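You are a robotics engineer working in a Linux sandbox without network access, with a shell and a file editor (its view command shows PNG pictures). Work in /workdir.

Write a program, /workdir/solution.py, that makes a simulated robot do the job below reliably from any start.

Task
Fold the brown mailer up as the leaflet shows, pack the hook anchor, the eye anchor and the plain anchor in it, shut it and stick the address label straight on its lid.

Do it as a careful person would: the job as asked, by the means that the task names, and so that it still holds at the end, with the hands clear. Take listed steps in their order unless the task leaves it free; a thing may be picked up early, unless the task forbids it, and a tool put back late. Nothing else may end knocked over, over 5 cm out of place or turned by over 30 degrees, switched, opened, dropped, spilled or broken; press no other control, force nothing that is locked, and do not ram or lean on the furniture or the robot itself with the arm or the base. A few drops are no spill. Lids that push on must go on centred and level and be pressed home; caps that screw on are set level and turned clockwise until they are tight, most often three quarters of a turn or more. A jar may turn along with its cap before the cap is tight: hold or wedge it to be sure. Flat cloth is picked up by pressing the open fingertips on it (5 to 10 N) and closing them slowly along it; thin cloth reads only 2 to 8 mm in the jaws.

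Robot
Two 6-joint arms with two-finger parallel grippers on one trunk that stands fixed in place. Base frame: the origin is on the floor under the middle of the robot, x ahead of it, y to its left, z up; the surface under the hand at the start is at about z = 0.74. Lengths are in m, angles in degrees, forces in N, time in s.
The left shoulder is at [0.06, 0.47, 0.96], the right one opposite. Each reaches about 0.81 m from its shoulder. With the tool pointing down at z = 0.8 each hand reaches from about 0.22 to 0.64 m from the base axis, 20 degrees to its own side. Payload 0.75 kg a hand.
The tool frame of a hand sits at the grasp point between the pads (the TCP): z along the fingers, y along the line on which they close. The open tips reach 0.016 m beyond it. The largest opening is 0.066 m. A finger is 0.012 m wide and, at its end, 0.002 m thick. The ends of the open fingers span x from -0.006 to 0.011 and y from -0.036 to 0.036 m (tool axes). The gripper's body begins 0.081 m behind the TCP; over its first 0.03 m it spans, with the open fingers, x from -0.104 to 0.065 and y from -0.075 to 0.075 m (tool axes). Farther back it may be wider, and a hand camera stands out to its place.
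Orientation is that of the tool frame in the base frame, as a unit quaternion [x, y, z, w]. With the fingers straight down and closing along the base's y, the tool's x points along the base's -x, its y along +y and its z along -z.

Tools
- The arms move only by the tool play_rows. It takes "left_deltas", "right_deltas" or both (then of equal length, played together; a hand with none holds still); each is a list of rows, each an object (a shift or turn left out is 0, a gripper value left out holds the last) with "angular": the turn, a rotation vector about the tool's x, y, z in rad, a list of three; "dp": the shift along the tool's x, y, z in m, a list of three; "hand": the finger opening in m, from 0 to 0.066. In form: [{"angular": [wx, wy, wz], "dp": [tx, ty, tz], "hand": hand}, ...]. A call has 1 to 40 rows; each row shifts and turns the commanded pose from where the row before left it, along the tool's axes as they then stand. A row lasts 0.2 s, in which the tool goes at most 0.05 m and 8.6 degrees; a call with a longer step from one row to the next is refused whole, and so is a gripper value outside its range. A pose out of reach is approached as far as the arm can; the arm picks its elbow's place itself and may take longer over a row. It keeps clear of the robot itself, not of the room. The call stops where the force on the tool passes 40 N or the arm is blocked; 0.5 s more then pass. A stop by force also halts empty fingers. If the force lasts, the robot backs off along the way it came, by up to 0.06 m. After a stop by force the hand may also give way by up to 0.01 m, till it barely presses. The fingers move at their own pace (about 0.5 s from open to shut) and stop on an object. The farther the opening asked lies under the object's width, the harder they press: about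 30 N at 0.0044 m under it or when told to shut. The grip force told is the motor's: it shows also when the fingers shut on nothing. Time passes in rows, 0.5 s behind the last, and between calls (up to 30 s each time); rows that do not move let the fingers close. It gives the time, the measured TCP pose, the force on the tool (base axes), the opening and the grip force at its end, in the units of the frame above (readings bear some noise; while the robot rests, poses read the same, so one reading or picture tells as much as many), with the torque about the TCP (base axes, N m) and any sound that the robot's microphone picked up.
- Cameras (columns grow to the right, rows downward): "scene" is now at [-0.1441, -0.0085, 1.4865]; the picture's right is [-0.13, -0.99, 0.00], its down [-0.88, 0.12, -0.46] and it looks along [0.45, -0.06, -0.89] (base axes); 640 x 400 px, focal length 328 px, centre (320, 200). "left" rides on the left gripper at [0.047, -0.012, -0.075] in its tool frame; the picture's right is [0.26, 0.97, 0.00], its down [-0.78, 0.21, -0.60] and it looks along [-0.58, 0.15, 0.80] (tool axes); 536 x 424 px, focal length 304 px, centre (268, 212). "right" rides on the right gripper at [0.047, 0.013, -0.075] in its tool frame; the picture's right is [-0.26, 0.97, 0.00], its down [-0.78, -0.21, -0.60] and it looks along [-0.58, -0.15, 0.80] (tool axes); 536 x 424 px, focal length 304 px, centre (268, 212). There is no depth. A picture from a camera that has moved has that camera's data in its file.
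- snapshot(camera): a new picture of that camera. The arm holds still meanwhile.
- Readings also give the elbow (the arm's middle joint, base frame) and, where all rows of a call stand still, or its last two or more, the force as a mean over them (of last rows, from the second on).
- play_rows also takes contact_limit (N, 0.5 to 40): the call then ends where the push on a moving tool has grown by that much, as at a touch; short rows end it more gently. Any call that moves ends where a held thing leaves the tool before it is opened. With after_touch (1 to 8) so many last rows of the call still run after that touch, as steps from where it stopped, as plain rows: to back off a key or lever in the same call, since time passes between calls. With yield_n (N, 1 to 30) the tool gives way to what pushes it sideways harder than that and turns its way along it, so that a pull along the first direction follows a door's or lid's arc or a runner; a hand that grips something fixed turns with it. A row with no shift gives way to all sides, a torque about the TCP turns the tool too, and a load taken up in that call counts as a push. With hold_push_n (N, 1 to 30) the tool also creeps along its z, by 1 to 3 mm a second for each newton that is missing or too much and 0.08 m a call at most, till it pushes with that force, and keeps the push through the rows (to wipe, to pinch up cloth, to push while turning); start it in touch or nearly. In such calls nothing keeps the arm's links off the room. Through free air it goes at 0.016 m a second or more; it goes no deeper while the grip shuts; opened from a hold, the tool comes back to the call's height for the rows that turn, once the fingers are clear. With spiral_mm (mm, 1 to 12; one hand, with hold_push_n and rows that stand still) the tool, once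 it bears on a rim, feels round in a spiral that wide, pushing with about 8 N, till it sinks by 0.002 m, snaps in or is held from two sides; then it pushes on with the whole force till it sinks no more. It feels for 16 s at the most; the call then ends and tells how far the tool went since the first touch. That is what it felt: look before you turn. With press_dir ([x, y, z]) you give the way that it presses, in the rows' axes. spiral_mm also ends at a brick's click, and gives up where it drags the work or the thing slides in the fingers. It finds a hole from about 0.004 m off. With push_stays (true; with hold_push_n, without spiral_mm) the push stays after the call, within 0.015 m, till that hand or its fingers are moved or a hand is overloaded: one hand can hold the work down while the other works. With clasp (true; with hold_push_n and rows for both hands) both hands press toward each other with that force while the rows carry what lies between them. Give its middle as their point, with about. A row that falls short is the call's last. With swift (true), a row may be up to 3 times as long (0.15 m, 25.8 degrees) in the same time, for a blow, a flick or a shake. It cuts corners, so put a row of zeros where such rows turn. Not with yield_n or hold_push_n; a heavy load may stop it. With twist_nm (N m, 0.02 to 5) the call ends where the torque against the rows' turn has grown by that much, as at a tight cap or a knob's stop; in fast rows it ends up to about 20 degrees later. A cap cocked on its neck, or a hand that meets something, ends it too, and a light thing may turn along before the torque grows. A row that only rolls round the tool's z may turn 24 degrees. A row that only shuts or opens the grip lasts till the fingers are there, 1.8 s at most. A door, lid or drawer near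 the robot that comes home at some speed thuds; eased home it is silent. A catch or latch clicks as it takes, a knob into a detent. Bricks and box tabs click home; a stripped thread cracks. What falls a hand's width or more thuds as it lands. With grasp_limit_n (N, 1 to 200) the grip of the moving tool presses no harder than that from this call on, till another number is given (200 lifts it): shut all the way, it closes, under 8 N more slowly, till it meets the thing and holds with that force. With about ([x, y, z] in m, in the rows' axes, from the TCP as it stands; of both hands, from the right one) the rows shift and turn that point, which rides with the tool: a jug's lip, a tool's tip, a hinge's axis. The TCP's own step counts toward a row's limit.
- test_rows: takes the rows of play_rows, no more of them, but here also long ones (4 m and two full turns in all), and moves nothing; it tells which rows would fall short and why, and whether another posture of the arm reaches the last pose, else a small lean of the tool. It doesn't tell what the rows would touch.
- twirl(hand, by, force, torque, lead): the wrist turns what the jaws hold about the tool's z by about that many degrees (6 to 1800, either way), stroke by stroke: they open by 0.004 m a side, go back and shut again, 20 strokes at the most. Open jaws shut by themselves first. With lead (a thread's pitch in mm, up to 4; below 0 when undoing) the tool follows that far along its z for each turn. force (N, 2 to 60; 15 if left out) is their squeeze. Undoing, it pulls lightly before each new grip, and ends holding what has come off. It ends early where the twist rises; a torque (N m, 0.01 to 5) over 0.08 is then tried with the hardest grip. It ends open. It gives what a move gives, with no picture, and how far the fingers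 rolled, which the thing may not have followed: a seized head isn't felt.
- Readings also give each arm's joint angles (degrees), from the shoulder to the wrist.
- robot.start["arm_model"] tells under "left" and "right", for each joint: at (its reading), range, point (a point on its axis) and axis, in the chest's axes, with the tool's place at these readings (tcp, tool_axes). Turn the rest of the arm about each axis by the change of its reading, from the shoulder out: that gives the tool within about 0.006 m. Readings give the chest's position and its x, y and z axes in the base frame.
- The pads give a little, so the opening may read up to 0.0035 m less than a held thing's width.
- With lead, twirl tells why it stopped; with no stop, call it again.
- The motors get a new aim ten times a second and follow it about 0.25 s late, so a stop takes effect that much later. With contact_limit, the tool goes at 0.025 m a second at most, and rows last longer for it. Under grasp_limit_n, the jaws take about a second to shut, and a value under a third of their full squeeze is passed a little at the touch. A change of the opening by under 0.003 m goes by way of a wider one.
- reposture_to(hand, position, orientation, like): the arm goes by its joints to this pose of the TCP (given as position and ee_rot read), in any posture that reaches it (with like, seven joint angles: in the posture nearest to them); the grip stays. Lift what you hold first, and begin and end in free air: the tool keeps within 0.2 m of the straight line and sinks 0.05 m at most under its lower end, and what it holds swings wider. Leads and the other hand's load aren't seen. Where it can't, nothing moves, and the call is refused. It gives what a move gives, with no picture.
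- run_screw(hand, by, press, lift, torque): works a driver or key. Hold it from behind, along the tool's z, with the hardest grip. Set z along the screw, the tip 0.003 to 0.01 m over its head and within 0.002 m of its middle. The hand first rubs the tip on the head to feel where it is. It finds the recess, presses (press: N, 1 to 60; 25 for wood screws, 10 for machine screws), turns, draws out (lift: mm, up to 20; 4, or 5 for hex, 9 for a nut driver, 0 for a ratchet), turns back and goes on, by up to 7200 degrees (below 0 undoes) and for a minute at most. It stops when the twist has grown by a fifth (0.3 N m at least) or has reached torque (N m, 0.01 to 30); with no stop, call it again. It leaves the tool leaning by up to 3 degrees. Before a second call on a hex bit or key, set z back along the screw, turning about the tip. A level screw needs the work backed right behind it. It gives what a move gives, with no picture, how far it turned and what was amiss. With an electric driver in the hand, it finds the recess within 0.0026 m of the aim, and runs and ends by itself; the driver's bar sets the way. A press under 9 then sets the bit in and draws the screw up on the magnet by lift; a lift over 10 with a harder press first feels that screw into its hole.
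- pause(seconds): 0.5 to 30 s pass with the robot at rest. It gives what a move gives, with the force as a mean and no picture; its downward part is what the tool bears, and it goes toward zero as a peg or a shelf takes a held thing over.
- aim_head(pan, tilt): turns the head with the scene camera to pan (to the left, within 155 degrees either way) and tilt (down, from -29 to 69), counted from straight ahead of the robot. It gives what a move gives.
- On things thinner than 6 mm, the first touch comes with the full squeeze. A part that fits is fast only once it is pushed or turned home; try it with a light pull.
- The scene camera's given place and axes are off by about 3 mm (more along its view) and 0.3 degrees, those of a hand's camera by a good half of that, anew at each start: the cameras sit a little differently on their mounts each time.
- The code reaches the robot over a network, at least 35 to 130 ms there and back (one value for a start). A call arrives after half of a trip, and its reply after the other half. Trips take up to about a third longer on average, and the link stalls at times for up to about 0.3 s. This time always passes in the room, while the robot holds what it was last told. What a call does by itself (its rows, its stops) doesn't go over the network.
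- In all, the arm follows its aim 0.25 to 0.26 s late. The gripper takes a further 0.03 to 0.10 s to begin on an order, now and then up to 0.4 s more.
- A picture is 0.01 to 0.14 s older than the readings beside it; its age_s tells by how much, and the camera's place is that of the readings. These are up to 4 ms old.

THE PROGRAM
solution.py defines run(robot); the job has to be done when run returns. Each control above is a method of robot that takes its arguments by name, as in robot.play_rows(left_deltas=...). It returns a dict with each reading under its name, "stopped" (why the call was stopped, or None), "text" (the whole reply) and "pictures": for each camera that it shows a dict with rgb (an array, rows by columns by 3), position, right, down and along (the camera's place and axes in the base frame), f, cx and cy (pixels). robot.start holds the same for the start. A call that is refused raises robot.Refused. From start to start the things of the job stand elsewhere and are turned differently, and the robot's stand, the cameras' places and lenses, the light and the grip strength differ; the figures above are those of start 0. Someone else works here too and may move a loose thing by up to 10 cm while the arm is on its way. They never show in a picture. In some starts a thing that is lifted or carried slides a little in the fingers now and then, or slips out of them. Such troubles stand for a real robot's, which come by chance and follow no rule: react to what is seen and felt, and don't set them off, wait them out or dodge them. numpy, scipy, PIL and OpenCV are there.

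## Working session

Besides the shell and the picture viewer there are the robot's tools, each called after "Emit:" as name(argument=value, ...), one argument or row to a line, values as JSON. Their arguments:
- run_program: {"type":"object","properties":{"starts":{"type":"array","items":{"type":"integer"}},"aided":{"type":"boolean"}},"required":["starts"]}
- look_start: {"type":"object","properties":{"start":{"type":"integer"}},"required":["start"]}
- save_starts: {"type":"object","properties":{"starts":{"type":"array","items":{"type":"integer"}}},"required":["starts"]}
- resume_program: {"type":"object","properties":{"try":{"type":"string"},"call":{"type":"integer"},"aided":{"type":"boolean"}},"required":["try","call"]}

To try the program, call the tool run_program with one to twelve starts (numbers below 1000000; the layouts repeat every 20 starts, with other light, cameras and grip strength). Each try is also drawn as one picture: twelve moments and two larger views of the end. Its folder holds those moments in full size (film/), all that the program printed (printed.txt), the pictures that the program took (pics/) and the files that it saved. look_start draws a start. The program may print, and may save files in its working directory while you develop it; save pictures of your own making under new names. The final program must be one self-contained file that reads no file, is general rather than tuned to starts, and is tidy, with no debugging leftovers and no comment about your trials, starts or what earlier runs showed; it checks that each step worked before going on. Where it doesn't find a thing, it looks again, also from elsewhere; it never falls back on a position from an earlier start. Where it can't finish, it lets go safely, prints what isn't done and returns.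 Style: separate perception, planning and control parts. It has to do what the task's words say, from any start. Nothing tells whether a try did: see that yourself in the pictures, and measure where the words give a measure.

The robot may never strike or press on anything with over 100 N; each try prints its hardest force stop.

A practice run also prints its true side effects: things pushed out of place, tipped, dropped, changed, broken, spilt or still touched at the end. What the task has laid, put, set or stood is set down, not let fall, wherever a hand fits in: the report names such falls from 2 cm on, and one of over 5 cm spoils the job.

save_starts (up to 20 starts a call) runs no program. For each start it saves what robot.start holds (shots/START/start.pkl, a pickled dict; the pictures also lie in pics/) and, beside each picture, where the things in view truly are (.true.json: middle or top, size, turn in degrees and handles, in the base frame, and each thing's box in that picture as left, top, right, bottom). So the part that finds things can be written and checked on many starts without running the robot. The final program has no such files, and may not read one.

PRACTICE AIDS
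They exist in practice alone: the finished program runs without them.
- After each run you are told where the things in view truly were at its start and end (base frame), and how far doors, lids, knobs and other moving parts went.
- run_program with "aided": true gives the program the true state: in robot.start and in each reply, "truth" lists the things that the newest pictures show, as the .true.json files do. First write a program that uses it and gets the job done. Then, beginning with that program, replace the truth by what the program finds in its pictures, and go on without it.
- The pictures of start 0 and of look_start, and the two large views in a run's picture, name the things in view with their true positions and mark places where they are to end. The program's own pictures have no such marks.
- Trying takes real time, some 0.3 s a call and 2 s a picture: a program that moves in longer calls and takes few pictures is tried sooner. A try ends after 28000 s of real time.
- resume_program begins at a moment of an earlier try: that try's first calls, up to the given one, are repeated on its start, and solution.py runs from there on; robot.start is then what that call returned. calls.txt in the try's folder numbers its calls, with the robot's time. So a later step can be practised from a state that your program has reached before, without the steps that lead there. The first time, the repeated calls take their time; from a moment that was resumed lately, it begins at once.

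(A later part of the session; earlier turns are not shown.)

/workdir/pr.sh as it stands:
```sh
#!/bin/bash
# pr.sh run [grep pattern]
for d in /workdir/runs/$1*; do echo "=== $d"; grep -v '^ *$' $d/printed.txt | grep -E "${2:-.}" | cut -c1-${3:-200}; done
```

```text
truly, at the end (base frame, m): brown mailer middle [0.356, 0.027, 0.741], turned -89.0 degrees; hook anchor middle [0.628, -0.264, 0.755], turned 100.0 degrees; brown mailer inside top [0.36, 0.027, 0.743], turned -89.0 degrees; eye anchor middle [0.564, -0.275, 0.755], turned 100.0 degrees; plain anchor middle [0.502, -0.305, 0.756], turned 100.0 degrees; address label middle [0.395, 0.322, 0.815], turned -98.0 degrees; label feeder middle [0.438, 0.316, 0.777], turned -98.0 degrees; brown mailer left lid wing middle [0.419, 0.136, 0.855], turned to 0.2 degrees (shut 90.0, open 0.0); brown mailer left inner wall middle [0.353, 0.218, 0.742], turned to 0.1 degrees (shut 90.0, open 0.0); teal t-shirt middle [0.577, 0.519, 0.777]; brown mailer left wall top middle [0.353, 0.186, 0.742], turned to 0.4 degrees (shut 90.0, open 0.0); blue shorts middle [0.582, -0.509, 0.772]; brown mailer left front ear middle [0.29, 0.145, 0.769], turned to -12.8 degrees (shut 90.0, open 0.0); brown mailer left back ear middle [0.417, 0.147, 0.769], turned to -11.4 degrees (shut 90.0, open 0.0); brown mailer left outer wall middle [0.354, 0.154, 0.742], turned to 0.4 degrees (shut 90.0, open 0.0); orange sample tray middle [0.565, -0.278, 0.748], turned 100.0 degrees
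truly, parts that move: brown mailer left outer wall turns from 90 (shut) to 0 (open) degrees: -0 at the start, -3.2 to 1.5 on the way, 0.4 at the end; brown mailer back wall turns from 90 (shut) to 0 (open) degrees: -0 at the start, -0.1 to 89.5 on the way, 86 at the end; brown mailer left back ear turns from 90 (shut) to 0 (open) degrees: 0 at the start, -24.8 to 0.3 on the way, -11.4 at the end; brown mailer left wall top turns from 90 (shut) to 0 (open) degrees: 0 at the start, -0.2 to 1.1 on the way, 0.4 at the end; brown mailer front wall turns from 90 (shut) to 0 (open) degrees: 0 at the start, 0 to 147.6 on the way, 86.9 at the end; brown mailer left front ear turns from 90 (shut) to 0 (open) degrees: -0 at the start, -30.8 to -0 on the way, -12.8 at the end; brown mailer left inner wall turns from 90 (shut) to 0 (open) degrees: 0 at the start, 0 to 1.6 on the way, 0.1 at the end; brown mailer lid turns from 90 (shut) to 0 (open) degrees: -0 at the start, -1 to 0.1 on the way, -0.8 at the end
ht ok 0.70/83 err(-4.1,5.5,-0.2,0.1) at(357,17,3) B86/86 Rt40/38 Ri67/70
210   work roll_side:2072 r(-14,-83,34) e(-6.2,11.7,3.8) F(1,8,-7) w46.3 box(-1,-9,-1) tilt1
Trying to roll the side on the right: the side is not rolled in.



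                                                                                                                                                                                                                                                                                                                                                                                                                                                                                                                                                                                                                                                                                                                                                                                                                                                                                                                                                                                                                                                                                                                                                                                                                                                                                                                                                                                                                                                                                                                                                                                                                                                                                                                                                                                                                                                                                                                                                                                                                                                                                                                                                                                                                                                                                        
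END 220 step 4/17 t=653 ['roll the side on the right x3 FAILED']

start 4: the program ran to its end; ended at 885 s after 266 calls; force stops 0; side effects: none; picture: runs/062_start4/film.png
truly, at the start (base frame, m): brown mailer middle [0.264, -0.036, 0.741], turned -83.0 degrees; hook anchor middle [0.346, -0.369, 0.755], turned -90.0 degrees; brown mailer inside top [0.268, -0.036, 0.743], turned -83.0 degrees; eye anchor middle [0.411, -0.369, 0.755], turned -90.0 degrees; plain anchor middle [0.477, -0.35, 0.756], turned -90.0 degrees; address label middle [0.406, 0.279, 0.815], turned -88.0 degrees; brown mailer back wall middle [0.349, -0.025, 0.741], turned to -0.0 degrees (shut 90.0, open 0.0); brown mailer left back ear middle [0.332, 0.093, 0.741], turned to 0.0 degrees (shut 90.0, open 0.0); brown mailer lid middle [0.432, -0.015, 0.741], turned to -0.0 degrees (shut 90.0, open 0.0); brown mailer left lid wing middle [0.419, 0.093, 0.741], turned to 0.0 degrees (shut 90.0, open 0.0); orange sample tray middle [0.41, -0.365, 0.748], turned -90.0 degrees; brown mailer left outer wall middle [0.248, 0.09, 0.741], turned to -0.0 degrees (shut 90.0, open 0.0); brown mailer left wall top middle [0.244, 0.122, 0.741], turned to 0.0 degrees (shut 90.0, open 0.0); brown mailer tuck flap middle [0.512, -0.004, 0.741], turned to -0.0 degrees (shut 90.0, open 0.0); brown mailer left inner wall middle [0.24, 0.154, 0.741], turned to 0.0 degrees (shut 90.0, open 0.0); brown mailer right back ear middle [0.363, -0.144, 0.741], turned to 0.0 degrees (shut 90.0, open 0.0)
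truly, at the end (base frame, m): brown mailer middle [0.373, -0.002, 0.741], turned -95.0 degrees; hook anchor middle [0.346, -0.369, 0.755], turned -90.0 degrees; brown mailer inside top [0.377, -0.003, 0.743], turned -95.0 degrees; eye anchor middle [0.411, -0.369, 0.755], turned -90.0 degrees; plain anchor middle [0.477, -0.35, 0.756], turned -90.0 degrees; address label middle [0.406, 0.279, 0.815], turned -88.0 degrees; orange sample tray middle [0.41, -0.365, 0.748], turned -90.0 degrees; label feeder middle [0.449, 0.28, 0.777], turned -88.0 degrees; teal t-shirt middle [0.527, 0.469, 0.777]; blue shorts middle [0.532, -0.559, 0.772]; brown mailer right lid wing middle [0.44, -0.116, 0.854], turned to 0.2 degrees (shut 90.0, open 0.0); brown mailer right inner wall middle [0.362, -0.143, 0.785], turned to 80.2 degrees (shut 90.0, open 0.0); brown mailer left inner wall middle [0.388, 0.189, 0.743], turned to 0.1 degrees (shut 90.0, open 0.0); brown mailer right wall top middle [0.361, -0.158, 0.76], turned to 31.9 degrees (shut 90.0, open 0.0); brown mailer left lid wing middle [0.458, 0.1, 0.854], turned to 0.2 degrees (shut 90.0, open 0.0); brown mailer left wall top middle [0.386, 0.157, 0.742], turned to 0.2 degrees (shut 90.0, open 0.0)
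truly, parts that move: brown mailer back wall turns from 90 (shut) to 0 (open) degrees: -0 at the start, -0.1 to 82.1 on the way, 80.3 at the end; brown mailer left back ear turns from 90 (shut) to 0 (open) degrees: 0 at the start, -25.1 to 0.4 on the way, -9.8 at the end; brown mailer lid turns from 90 (shut) to 0 (open) degrees: -0 at the start, -0.3 to 0.4 on the way, -0.3 at the end; brown mailer left lid wing turns from 90 (shut) to 0 (open) degrees: 0 at the start, 0 to 0.3 on the way, 0.2 at the end; brown mailer left outer wall turns from 90 (shut) to 0 (open) degrees: -0 at the start, -4.1 to 3.1 on the way, 0.5 at the end; brown mailer left wall top turns from 90 (shut) to 0 (open) degrees: 0 at the start, -0.1 to 1.1 on the way, 0.2 at the end; brown mailer tuck flap turns from 90 (shut) to 0 (open) degrees: -0 at the start, -0 to 0.2 on the way, 0.1 at the end; brown mailer left inner wall turns from 90 (shut) to 0 (open) degrees: 0 at the start, 0 to 2 on the way, 0.1 at the end
,-0.9) F(3,-6,14) w0.0
257 right NO 0.33/69 err(-1.6,-1.3,0.2,0.9) at(374,-5,-5) Ri72/80
257 right NO 0.32/71 err(-1.6,-1.3,0.2,0.9) at(374,-5,-5) Ri72/80
Trying to roll the side on the right: the mailer does not look as expected.



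                                                                                                                                                                                                                                                                                                                                                                                                                                                                                                                                                                                                                                                                                                                                                                                                                                                                                                                                                                                                                                                                                                                                                                                                                                                                                                                                                                                                                                                                                                                                                                                                                                                                                                                                                                                                                                                                                                                                                                                                                                                                                                                                                                                                                                                                                        
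END 266 step 4/17 t=885 ['roll the side on the right x3 FAILED']

start 12: the program ran to its end; ended at 613 s after 209 calls; force stops 1, the hardest at 40 N; side effects: none; picture: runs/062_start12/film.png
truly, at the start (base frame, m): brown mailer middle [0.31, 0.018, 0.741], turned -84.0 degrees; hook anchor middle [0.396, -0.319, 0.755], turned -90.0 degrees; brown mailer inside top [0.314, 0.019, 0.743], turned -84.0 degrees; eye anchor middle [0.461, -0.319, 0.755], turned -90.0 degrees; plain anchor middle [0.527, -0.3, 0.756], turned -90.0 degrees; address label middle [0.512, 0.29, 0.815], turned -96.0 degrees; brown mailer back wall middle [0.395, 0.028, 0.741], turned to -0.0 degrees (shut 90.0, open 0.0); brown mailer left back ear middle [0.38, 0.147, 0.741], turned to 0.0 degrees (shut 90.0, open 0.0); brown mailer left outer wall middle [0.296, 0.145, 0.741], turned to -0.0 degrees (shut 90.0, open 0.0); brown mailer lid middle [0.478, 0.037, 0.741], turned to -0.0 degrees (shut 90.0, open 0.0); brown mailer front wall middle [0.225, 0.009, 0.741], turned to 0.0 degrees (shut 90.0, open 0.0); brown mailer right back ear middle [0.407, -0.092, 0.741], turned to 0.0 degrees (shut 90.0, open 0.0); brown mailer left wall top middle [0.292, 0.177, 0.741], turned to 0.0 degrees (shut 90.0, open 0.0); brown mailer right outer wall middle [0.324, -0.108, 0.741], turned to -0.0 degrees (shut 90.0, open 0.0); brown mailer left lid wing middle [0.467, 0.145, 0.741], turned to 0.0 degrees (shut 90.0, open 0.0); brown mailer left front ear middle [0.213, 0.128, 0.741], turned to -0.0 degrees (shut 90.0, open 0.0)
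truly, at the end (base frame, m): brown mailer middle [0.424, -0.335, 0.823], turned 103.0 degrees; plain anchor middle [0.527, -0.3, 0.756], turned -90.0 degrees; address label middle [0.512, 0.29, 0.815], turned -96.0 degrees; brown mailer front wall middle [0.403, -0.346, 0.884], turned to 84.8 degrees (shut 90.0, open 0.0); brown mailer left front ear middle [0.432, -0.462, 0.878], turned to -14.2 degrees (shut 90.0, open 0.0); brown mailer right front ear middle [0.377, -0.252, 0.869], turned to 88.2 degrees (shut 90.0, open 0.0); brown mailer left outer wall middle [0.453, -0.459, 0.81], turned to 1.0 degrees (shut 90.0, open 0.0); brown mailer right inner wall middle [0.335, -0.244, 0.839], turned to 76.1 degrees (shut 90.0, open 0.0); brown mailer left wall top middle [0.46, -0.49, 0.807], turned to 1.2 degrees (shut 90.0, open 0.0); brown mailer right outer wall middle [0.375, -0.228, 0.836], turned to 52.1 degrees (shut 90.0, open 0.0); brown mailer left inner wall middle [0.465, -0.521, 0.804], turned to 1.0 degrees (shut 90.0, open 0.0); brown mailer lid middle [0.308, -0.356, 0.757], turned to 0.1 degrees (shut 90.0, open 0.0); brown mailer right wall top middle [0.346, -0.216, 0.84], turned to 24.4 degrees (shut 90.0, open 0.0); brown mailer back wall middle [0.39, -0.337, 0.764], turned to 80.3 degrees (shut 90.0, open 0.0); brown mailer left lid wing middle [0.332, -0.461, 0.746], turned to 0.5 degrees (shut 90.0, open 0.0); brown mailer right back ear middle [0.368, -0.246, 0.799], turned to 86.6 degrees (shut 90.0, open 0.0)
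truly, parts that move: brown mailer back wall turns from 90 (shut) to 0 (open) degrees: -0 at the start, -0.1 to 86.5 on the way, 80.3 at the end; brown mailer left back ear turns from 90 (shut) to 0 (open) degrees: 0 at the start, -12.5 to 0.9 on the way, -9 at the end; brown mailer left outer wall turns from 90 (shut) to 0 (open) degrees: -0 at the start, -3.3 to 2.3 on the way, 1 at the end; brown mailer lid turns from 90 (shut) to 0 (open) degrees: -0 at the start, -0.6 to 0.1 on the way, 0.1 at the end; brown mailer front wall turns from 90 (shut) to 0 (open) degrees: 0 at the start, 0 to 148.1 on the way, 84.8 at the end; brown mailer right back ear turns from 90 (shut) to 0 (open) degrees: 0 at the start, -24.6 to 148.8 on the way, 86.6 at the end; brown mailer left wall top turns from 90 (shut) to 0 (open) degrees: 0 at the start, -0.2 to 1.2 on the way, 1.2 at the end; brown mailer right outer wall turns from 90 (shut) to 0 (open) degrees: -0 at the start, -0.2 to 90.5 on the way, 52.1 at the end
198 right ok 0.76/76 err(-2.0,0.9,1.7,-0.5) at(343,48,9) Rt34/33 Ri69/71
200   work roll_side:2072 r(-12,-82,33) e(-4.1,12.7,2.7) F(0,6,-7) w45.3 box(-5,-5,-1) tilt2
Trying to roll the side on the right: the side is not rolled in.



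                                                                                                                                                                                                                                                                                                                                                                                                                                                                                                                                                                                                                                                                                                                                                                                                                                                                                                                                                                                                                                                                                                                                                                                                                                                                                                                                                                                                                                                                                                                                                                                                                                                                                                                                                                                                                                                                                                                                                                                                                                                                                                                                                                                                                                                                                        
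END 209 step 4/17 t=613 ['roll the side on the right x3 FAILED']
```

```bash
cd /workdir; ./pr.sh 062 'Trying|END|~~' 170
```

```text
=== /workdir/runs/062_start0
  ~~ 48 right off [-7.1  3.2 10.3] [-1.2 -1.2  0. ]
  ~~ 59 right off [10.9 -7.9  9.3] [ 1.2  1.6 -0.6]
Trying to roll the side on the right: the side is not rolled in.
Trying to roll the side on the right: the mailer, the tray or the label is not to be seen.
Trying to roll the side on the right: the mailer, the tray or the label is not to be seen.
END 196 step 4/17 t=571 ['roll the side on the right x1 FAILED']
=== /workdir/runs/062_start12
Trying to roll the side on the right: the side did not lock.
Trying to roll the side on the right: a hand was stopped on its way.
Trying to roll the side on the right: the side is not rolled in.
END 209 step 4/17 t=613 ['roll the side on the right x3 FAILED']
=== /workdir/runs/062_start16
  ~~ 48 right off [-7.5  7.2 14.3] [-1.5 -1.5 -0.1]
  ~~ 59 right off [11.6 -7.4 11.8] [ 1.5  1.4 -0.3]
Trying to roll the side on the right: the side did not lock.
Trying to roll the side on the right: a hand was stopped on its way.
  ~~ 202 left off [-5.9 -9.2  7.1] [ 1.3 -0.7 -0.5]
Trying to roll the side on the right: the side is not rolled in.
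END 220 step 4/17 t=653 ['roll the side on the right x3 FAILED']
=== /workdir/runs/062_start19
  ~~ 48 right off [-8.6  3.3 10.3] [-1.4 -1.1 -0.3]
  ~~ 59 right off [14.5 -5.7 11. ] [ 1.6  1.6 -0.7]
Trying to roll the side on the right: the side did not lock.
Trying to roll the side on the right: the side did not lock.
Trying to roll the side on the right: a hand was stopped on its way.
END 242 step 4/17 t=703 ['roll the side on the right x3 FAILED']
=== /workdir/runs/062_start3
  ~~ 48 right off [11.1 -1.7  6.9] [ 0.7  2.1 -0.3]
  ~~ 58 right off [ 7.9 -2.2  9.4] [-0.1  1.4  0.7]
Trying to roll the side on the right: the side did not lock.
Trying to roll the side on the right: the mailer does not look as expected.
Trying to roll the side on the right: the mailer does not look as expected.
END 255 step 4/17 t=789 ['roll the side on the right x3 FAILED']
=== /workdir/runs/062_start4
Trying to roll the side on the right: the side did not lock.
Trying to roll the side on the right: the mailer does not look as expected.
Trying to roll the side on the right: the mailer does not look as expected.
END 266 step 4/17 t=885 ['roll the side on the right x3 FAILED']
=== /workdir/runs/062_start5
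  ~~ 48 right off [-8.   5.6 12.9] [-1.6 -1.3 -0.3]
  ~~ 59 right off [13.2 -8.2  9.6] [ 1.3  1.4 -0.1]
  ~~ 76 right off [ 9.1 -5.6  6.4] [0.1 1.2 1.1]
  ~~ 130 left off [ -1.  -10.    8.4] [ 1.  -0.5 -0.6]
Trying to roll the side on the right: the side is not rolled in.
Trying to roll the side on the right: the mailer, the tray or the label is not to be seen.
Trying to roll the side on the right: the mailer, the tray or the label is not to be seen.
END 213 step 4/17 t=690 ['roll the side on the right x1 FAILED']
=== /workdir/runs/062_start7
Trying to roll the side on the right: the side is not rolled in.
Trying to roll the side on the right: the mailer, the tray or the label is not to be seen.
Trying to roll the side on the right: the mailer, the tray or the label is not to be seen.
END 187 step 4/17 t=550 ['roll the side on the right x1 FAILED']
```

```bash
cd /workdir && ls && ls src runs | tail -50 && wc -l src/* && cat mk.sh pr.sh
```

```text
__pycache__
dev
mk.sh
mont.py
old
pics
pr.sh
runs
shots
solution.py
src
start0
v
041_start18
042_start18
043_start18
044_start18
045_start18
046_start18
047_start18
048_start18
049_start18
050_start18
051_start18
052_start18
053_start0
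053_start10
053_start19
053_start5
054_start19
055_start10
055_start19
056_start19
057_start10
057_start19
057_start3
057_start7
058_start0
058_start16
058_start19
058_start3
058_start5
058_start7
059_start19
060_start19
061_start19
062_start0
062_start12
062_start16
062_start19
062_start3
062_start4
062_start5
062_start7

src:
a_geom.py
b_percept.py
b_things.py
c_control.py
c_plan.py
e_job.py
z_dev.py
   308 src/a_geom.py
   460 src/b_percept.py
   131 src/b_things.py
   224 src/c_control.py
   577 src/c_plan.py
   577 src/e_job.py
   159 src/z_dev.py
  2436 total
#!/bin/bash
# usage: mk.sh "RESUME" "UNTIL"   |   mk.sh final
cd /workdir
cat src/a_geom.py src/b_percept.py src/b_things.py src/c_plan.py src/c_control.py src/e_job.py > solution.py
if [ "$1" != final ]; then cat src/z_dev.py >> solution.py; echo "RESUME=${1:-None}; UNTIL=${2:-None}; $3" >> solution.py; fi
python3 -m py_compile solution.py && wc -l solution.py
#!/bin/bash
# pr.sh run [grep pattern]
for d in /workdir/runs/$1*; do echo "=== $d"; grep -v '^ *$' $d/printed.txt | grep -E "${2:-.}" | cut -c1-${3:-200}; done
```

```bash
cd /workdir && cat src/a_geom.py
```

```text
"""Folds a roll-end mailer, packs three anchors in it, shuts it and labels it.

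Lengths are in mm and angles in degrees. The mailer's frame has its origin on the table
under the middle of the base, u (x) toward the lid, v (y) to the left and z up.
"""
import re
from collections import namedtuple
from copy import copy
from functools import partial
from itertools import product

import cv2
import numpy as np
from scipy import ndimage
from scipy.optimize import minimize
from scipy.spatial.distance import cdist
from scipy.spatial.transform import Rotation

# ======================================================================================
# Geometry
# ======================================================================================

U, V, Z = np.eye(3)
LEFT, RIGHT, SCENE = 1, -1, 0
HAND = {LEFT: 'left', RIGHT: 'right'}
TABLE = 740.0


def vec(*values):
    return np.array(values, float)


def unit(v):
    return np.asarray(v, float) / np.linalg.norm(v)


def at_most(v, length):
    return v * min(1, length / max(np.linalg.norm(v), 1e-9))


def sin(angle):
    return np.sin(np.radians(angle))


def cos(angle):
    return np.cos(np.radians(angle))


def atan2(y, x):
    return np.degrees(np.arctan2(y, x))


def wrap(angle):
    return (angle + 180) % 360 - 180


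def steps(start, end, most):
    """Evenly spaced values after start, up to and with end, at most `most` apart."""
    return np.linspace(start, end, max(1, int(np.ceil(abs(end - start) / most))) + 1)[1:]


def turn(axis, angle):
    """Rotation matrix about a unit axis."""
    cross = np.array([[0, -axis[2], axis[1]], [axis[2], 0, -axis[0]], [-axis[1], axis[0], 0]])
    return np.eye(3) + sin(angle) * cross + (1 - cos(angle)) * cross @ cross


def rotvec(matrix):
    return Rotation.from_matrix(matrix).as_rotvec()


def from_rotvec(vector):
    return Rotation.from_rotvec(vector).as_matrix()


class Pose(namedtuple('Pose', 'p R')):
    """A place and an orientation; also the map from that frame to its parent's."""

    def __matmul__(self, other):
        return Pose(self.p + self.R @ other.p, self.R @ other.R)

    def __call__(self, points):
        return np.asarray(points, float) @ self.R.T + self.p

    @property
    def inv(self):
        return Pose(-self.R.T @ self.p, self.R.T)

    @property
    def yaw(self):
        return atan2(self.R[1, 0], self.R[0, 0])


WORLD = Pose(np.zeros(3), np.eye(3))


def planar(x, y, yaw=0, z=0):
    return Pose(vec(x, y, z), turn(Z, yaw))


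def on_table(x, y, yaw=0, height=0):
    return planar(x, y, yaw, TABLE + height)


def hinged(point, axis, angle):
    """The motion that turns by angle about a line."""
    R = turn(axis, angle)
    return Pose(point - R @ point, R)


def between(a, b, share):
    return Pose(a.p + share * (b.p - a.p), a.R @ from_rotvec(share * rotvec(a.R.T @ b.R)))


def in_steps(poses, shift, spin):
    """Poses along a path, at most so many mm and degrees apart."""
    result = list(poses[:1])
    for a, b in zip(poses, poses[1:]):
        count = max(np.linalg.norm(b.p - a.p) / shift,
                    np.degrees(np.linalg.norm(rotvec(a.R.T @ b.R))) / spin, 1e-6)
        result += [between(a, b, share) for share in steps(0, 1, 1 / count)]
    return result


class Block(namedtuple('Block', 'pose half top')):
    """An upright box on the table: the pose of its middle, its half sides and its height."""

    def distance(self, points):
        aside = (np.abs(self.pose.inv(points)[..., :2]) - self.half).max(-1)
        return np.maximum(aside, points[..., 2] - TABLE - self.top)


def tool(back, closing):
    """Hand orientation from the direction fingertip-to-wrist and the line of closing.

    The hand's camera lies on the side back x closing, its bulky housing opposite."""
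    z = -unit(back)
    y = unit(closing - z * (closing @ z))
    return np.column_stack([np.cross(y, z), y, z])


def lean(toward, angle):
    """The vertical, leant by angle toward a level direction."""
    return cos(angle) * Z + sin(angle) * np.asarray(toward, float)


# ======================================================================================
# The arms' kinematics
# ======================================================================================

TIP = vec(3.6, 0, 16)                   # the shut fingertips, from the TCP in tool axes
UPPER_ARM, FOREARM, WRIST_TO_TCP = vec(59.55, 0, 300), 300.0, 200.0
JOINT_LOW, JOINT_HIGH = vec(-175, -104, 14, -175, -105, -175), vec(175, 70, 178, 175, 126, 175)
JOINT_STIFFNESS = vec(48, 265, 240, 10.4, 37, 10.4)     # N m per radian


def shoulder(side):
    return vec(60, 470 * side, 960)


def chain(side, q):
    """Fingertip pose, and each joint's place and axis, at joint angles q."""
    p, R, joints = shoulder(side), np.eye(3), []
    links = (0 * Z, UPPER_ARM, FOREARM * Z, 0 * Z, 0 * Z, WRIST_TO_TCP * Z + TIP)
    for axis, angle, link in zip((-side * Z, V, V, -side * Z, V, -side * Z), q, links):
        joints.append((p, R @ axis))
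        R = R @ turn(axis, angle)
        p = p + R @ link
    return Pose(p, R), joints


def forward(side, q):
    return chain(side, q)[0]


def jacobian(side, q):
    """Fingertip shift per radian of each joint."""
    tip, joints = chain(side, q)
    return np.column_stack([np.cross(axis, tip.p - p) for p, axis in joints])


def give(side, q, force):
    """How far the soft joints yield when the fingertips exert a force."""
    return np.degrees(jacobian(side, q).T @ force / 1000 / JOINT_STIFFNESS)


def postures(side, pose):
    """Joint angles for a fingertip pose, by the sign of the wrist's bend; none if too far."""
    wrist = pose(-TIP - WRIST_TO_TCP * Z) - shoulder(side)
    upper, kink = np.linalg.norm(UPPER_ARM), atan2(UPPER_ARM[0], UPPER_ARM[2])
    bend = (wrist @ wrist - upper ** 2 - FOREARM ** 2) / (2 * upper * FOREARM)
    if abs(bend) > 1:
        return {}
    bend = np.degrees(np.arccos(bend))
    yaw = atan2(wrist[1], wrist[0])
    lift = (atan2(np.hypot(*wrist[:2]), wrist[2]) - kink
            - atan2(FOREARM * sin(bend), upper + FOREARM * cos(bend)))
    M = (turn(Z, yaw) @ turn(V, lift + bend + kink)).T @ pose.R
    q = vec(-side * yaw, lift, bend + kink, -side * atan2(M[1, 2], M[0, 2]),
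            np.degrees(np.arccos(np.clip(M[2, 2], -1, 1))), -side * atan2(M[2, 1], -M[2, 0]))
    return {1: q, -1: wrap(q + vec(0, 0, 0, 180, -2 * q[4], 180))}


def allowed(q, margin=0):
    return q is not None and (q > JOINT_LOW + margin).all() and (q < JOINT_HIGH - margin).all()


def inverse(side, pose, near):
    """Joint angles for a fingertip pose, in the posture next to `near`; None if too far."""
    options = [near + wrap(q - near) for q in postures(side, pose).values()]
    return min(options, key=lambda q: np.abs(q - near).sum(), default=None)


def follow(side, q, poses, margin=0):
    """The joint angles after going straight through the poses; None if the arm can't."""
    for pose in in_steps(poses, 30, 8):
        last, q = q, inverse(side, pose, q)
        if not allowed(q, margin) or np.abs(q - last).max() > 35:
            return None
    return q


def hand_points(gap):
    """Points all over a hand, from its fingertips."""
    slices = [(-5 - 0.36 * s, 5 + 0.36 * s, gap / 2 + 2 + 0.46 * s, s) for s in range(0, 61, 12)]
    slices += [(-34, 25, 75, 92), (-34, 25, 75, 122), (-106, -30, 35, 100), (-106, -30, 35, 150),
               (25, 60, 25, 80), (-34, 30, 45, 170)]
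    return np.array([(x, y, -s) for low, high, half, s in slices
                     for x in np.linspace(low, high, 3) for y in np.linspace(-half, half, 5)])


# ======================================================================================
# The mailer
# ======================================================================================

CARD = 3.0
WALL_U, EAR_V, SIDE_V, WING_V = 56.5, 95.0, 98.3, 87.0     # creases of the flat blank
TOP_V, INNER_V, INNER_END = 156.5, 163.2, 218.5
LID_U, FLAP_U, FLAP_END = 114.6, 223.7, 275.5
FRONT, BACK = -1, 1
WALLS = {FRONT: 'front', BACK: 'back'}

Panel = namedtuple('Panel', 'parent point axis outline')


def build_panels():
    """Every panel's parent, crease and outline (u, v) in the flat blank, parents first."""
    panels = {}

    def add(name, parent, point, outward, outline):
        panels[name] = Panel(parent, vec(*point, CARD / 2), np.cross(outward, Z),
                             np.array(outline, float))

    def mirrored(half):
        return half + [(u, -v) for u, v in reversed(half)]

    add('base', None, (0, 0), U, mirrored([(-WALL_U, SIDE_V), (WALL_U, SIDE_V)]))
    add('front', 'base', (-WALL_U, 0), -U, mirrored(
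        [(-104, 0.1), (-107, 7.5), (-LID_U, 10.5), (-LID_U, EAR_V), (-WALL_U, EAR_V)]))
    add('back', 'base', (WALL_U, 0), U, mirrored([(WALL_U, EAR_V), (LID_U, EAR_V)]))
    add('lid', 'back', (LID_U, 0), U, mirrored([(LID_U, WING_V), (FLAP_U, WING_V)]))
    add('flap', 'lid', (FLAP_U, 0), U, mirrored(
        [(FLAP_U, 82), (253.5, 82), (262, 80.3), (269, 75.5), (273.8, 68.5), (FLAP_END, 60)]))
    ear = [(59, EAR_V), (59, 144), (63, 148), (96.5, 148), (110.5, 123), (112.5, EAR_V)]
    wing = [(118, WING_V), (121, 100), (128, 111), (140, 123), (152, 131), (163, 135.5),
            (200, 135.5), (216, WING_V)]
    for side in (LEFT, RIGHT):
        def strip(v0, half0, v1, half1):
            return [(-half0, side * v0), (-half1, side * v1), (half1, side * v1),
                    (half0, side * v0)]

        for end, wall in WALLS.items():
            add(('ear', end, side), wall, (0, side * EAR_V), side * V,
                [(end * u, side * v) for u, v in ear])
        add(('wing', side), 'lid', (0, side * WING_V), side * V, [(u, side * v) for u, v in wing])
        add(('outer', side), 'base', (0, side * SIDE_V), side * V,
            strip(SIDE_V, 57.5, TOP_V, 57.5))
        add(('top', side), ('outer', side), (0, side * TOP_V), side * V,
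            strip(TOP_V, 57.5, INNER_V, 54))
        add(('inner', side), ('top', side), (0, side * INNER_V), side * V,
            strip(INNER_V, 54, INNER_END, 52))
    return panels


PANELS = build_panels()
NAMES = list(PANELS)


def lineage(name):
    """A panel and those by which it hangs on the base."""
    return [] if name is None else [name] + lineage(PANELS[name].parent)


def children(name):
    return [other for other in NAMES if PANELS[other].parent == name]


def fold(angles):
    """For each panel, the motion from the flat blank to where these angles put it."""
    places = {}
    for name, panel in PANELS.items():
        places[name] = (places.get(panel.parent, WORLD)
                        @ hinged(panel.point, panel.axis, angles.get(name, 0)))
    return places


def folded(name, angles):
    return fold(angles)[name]
```

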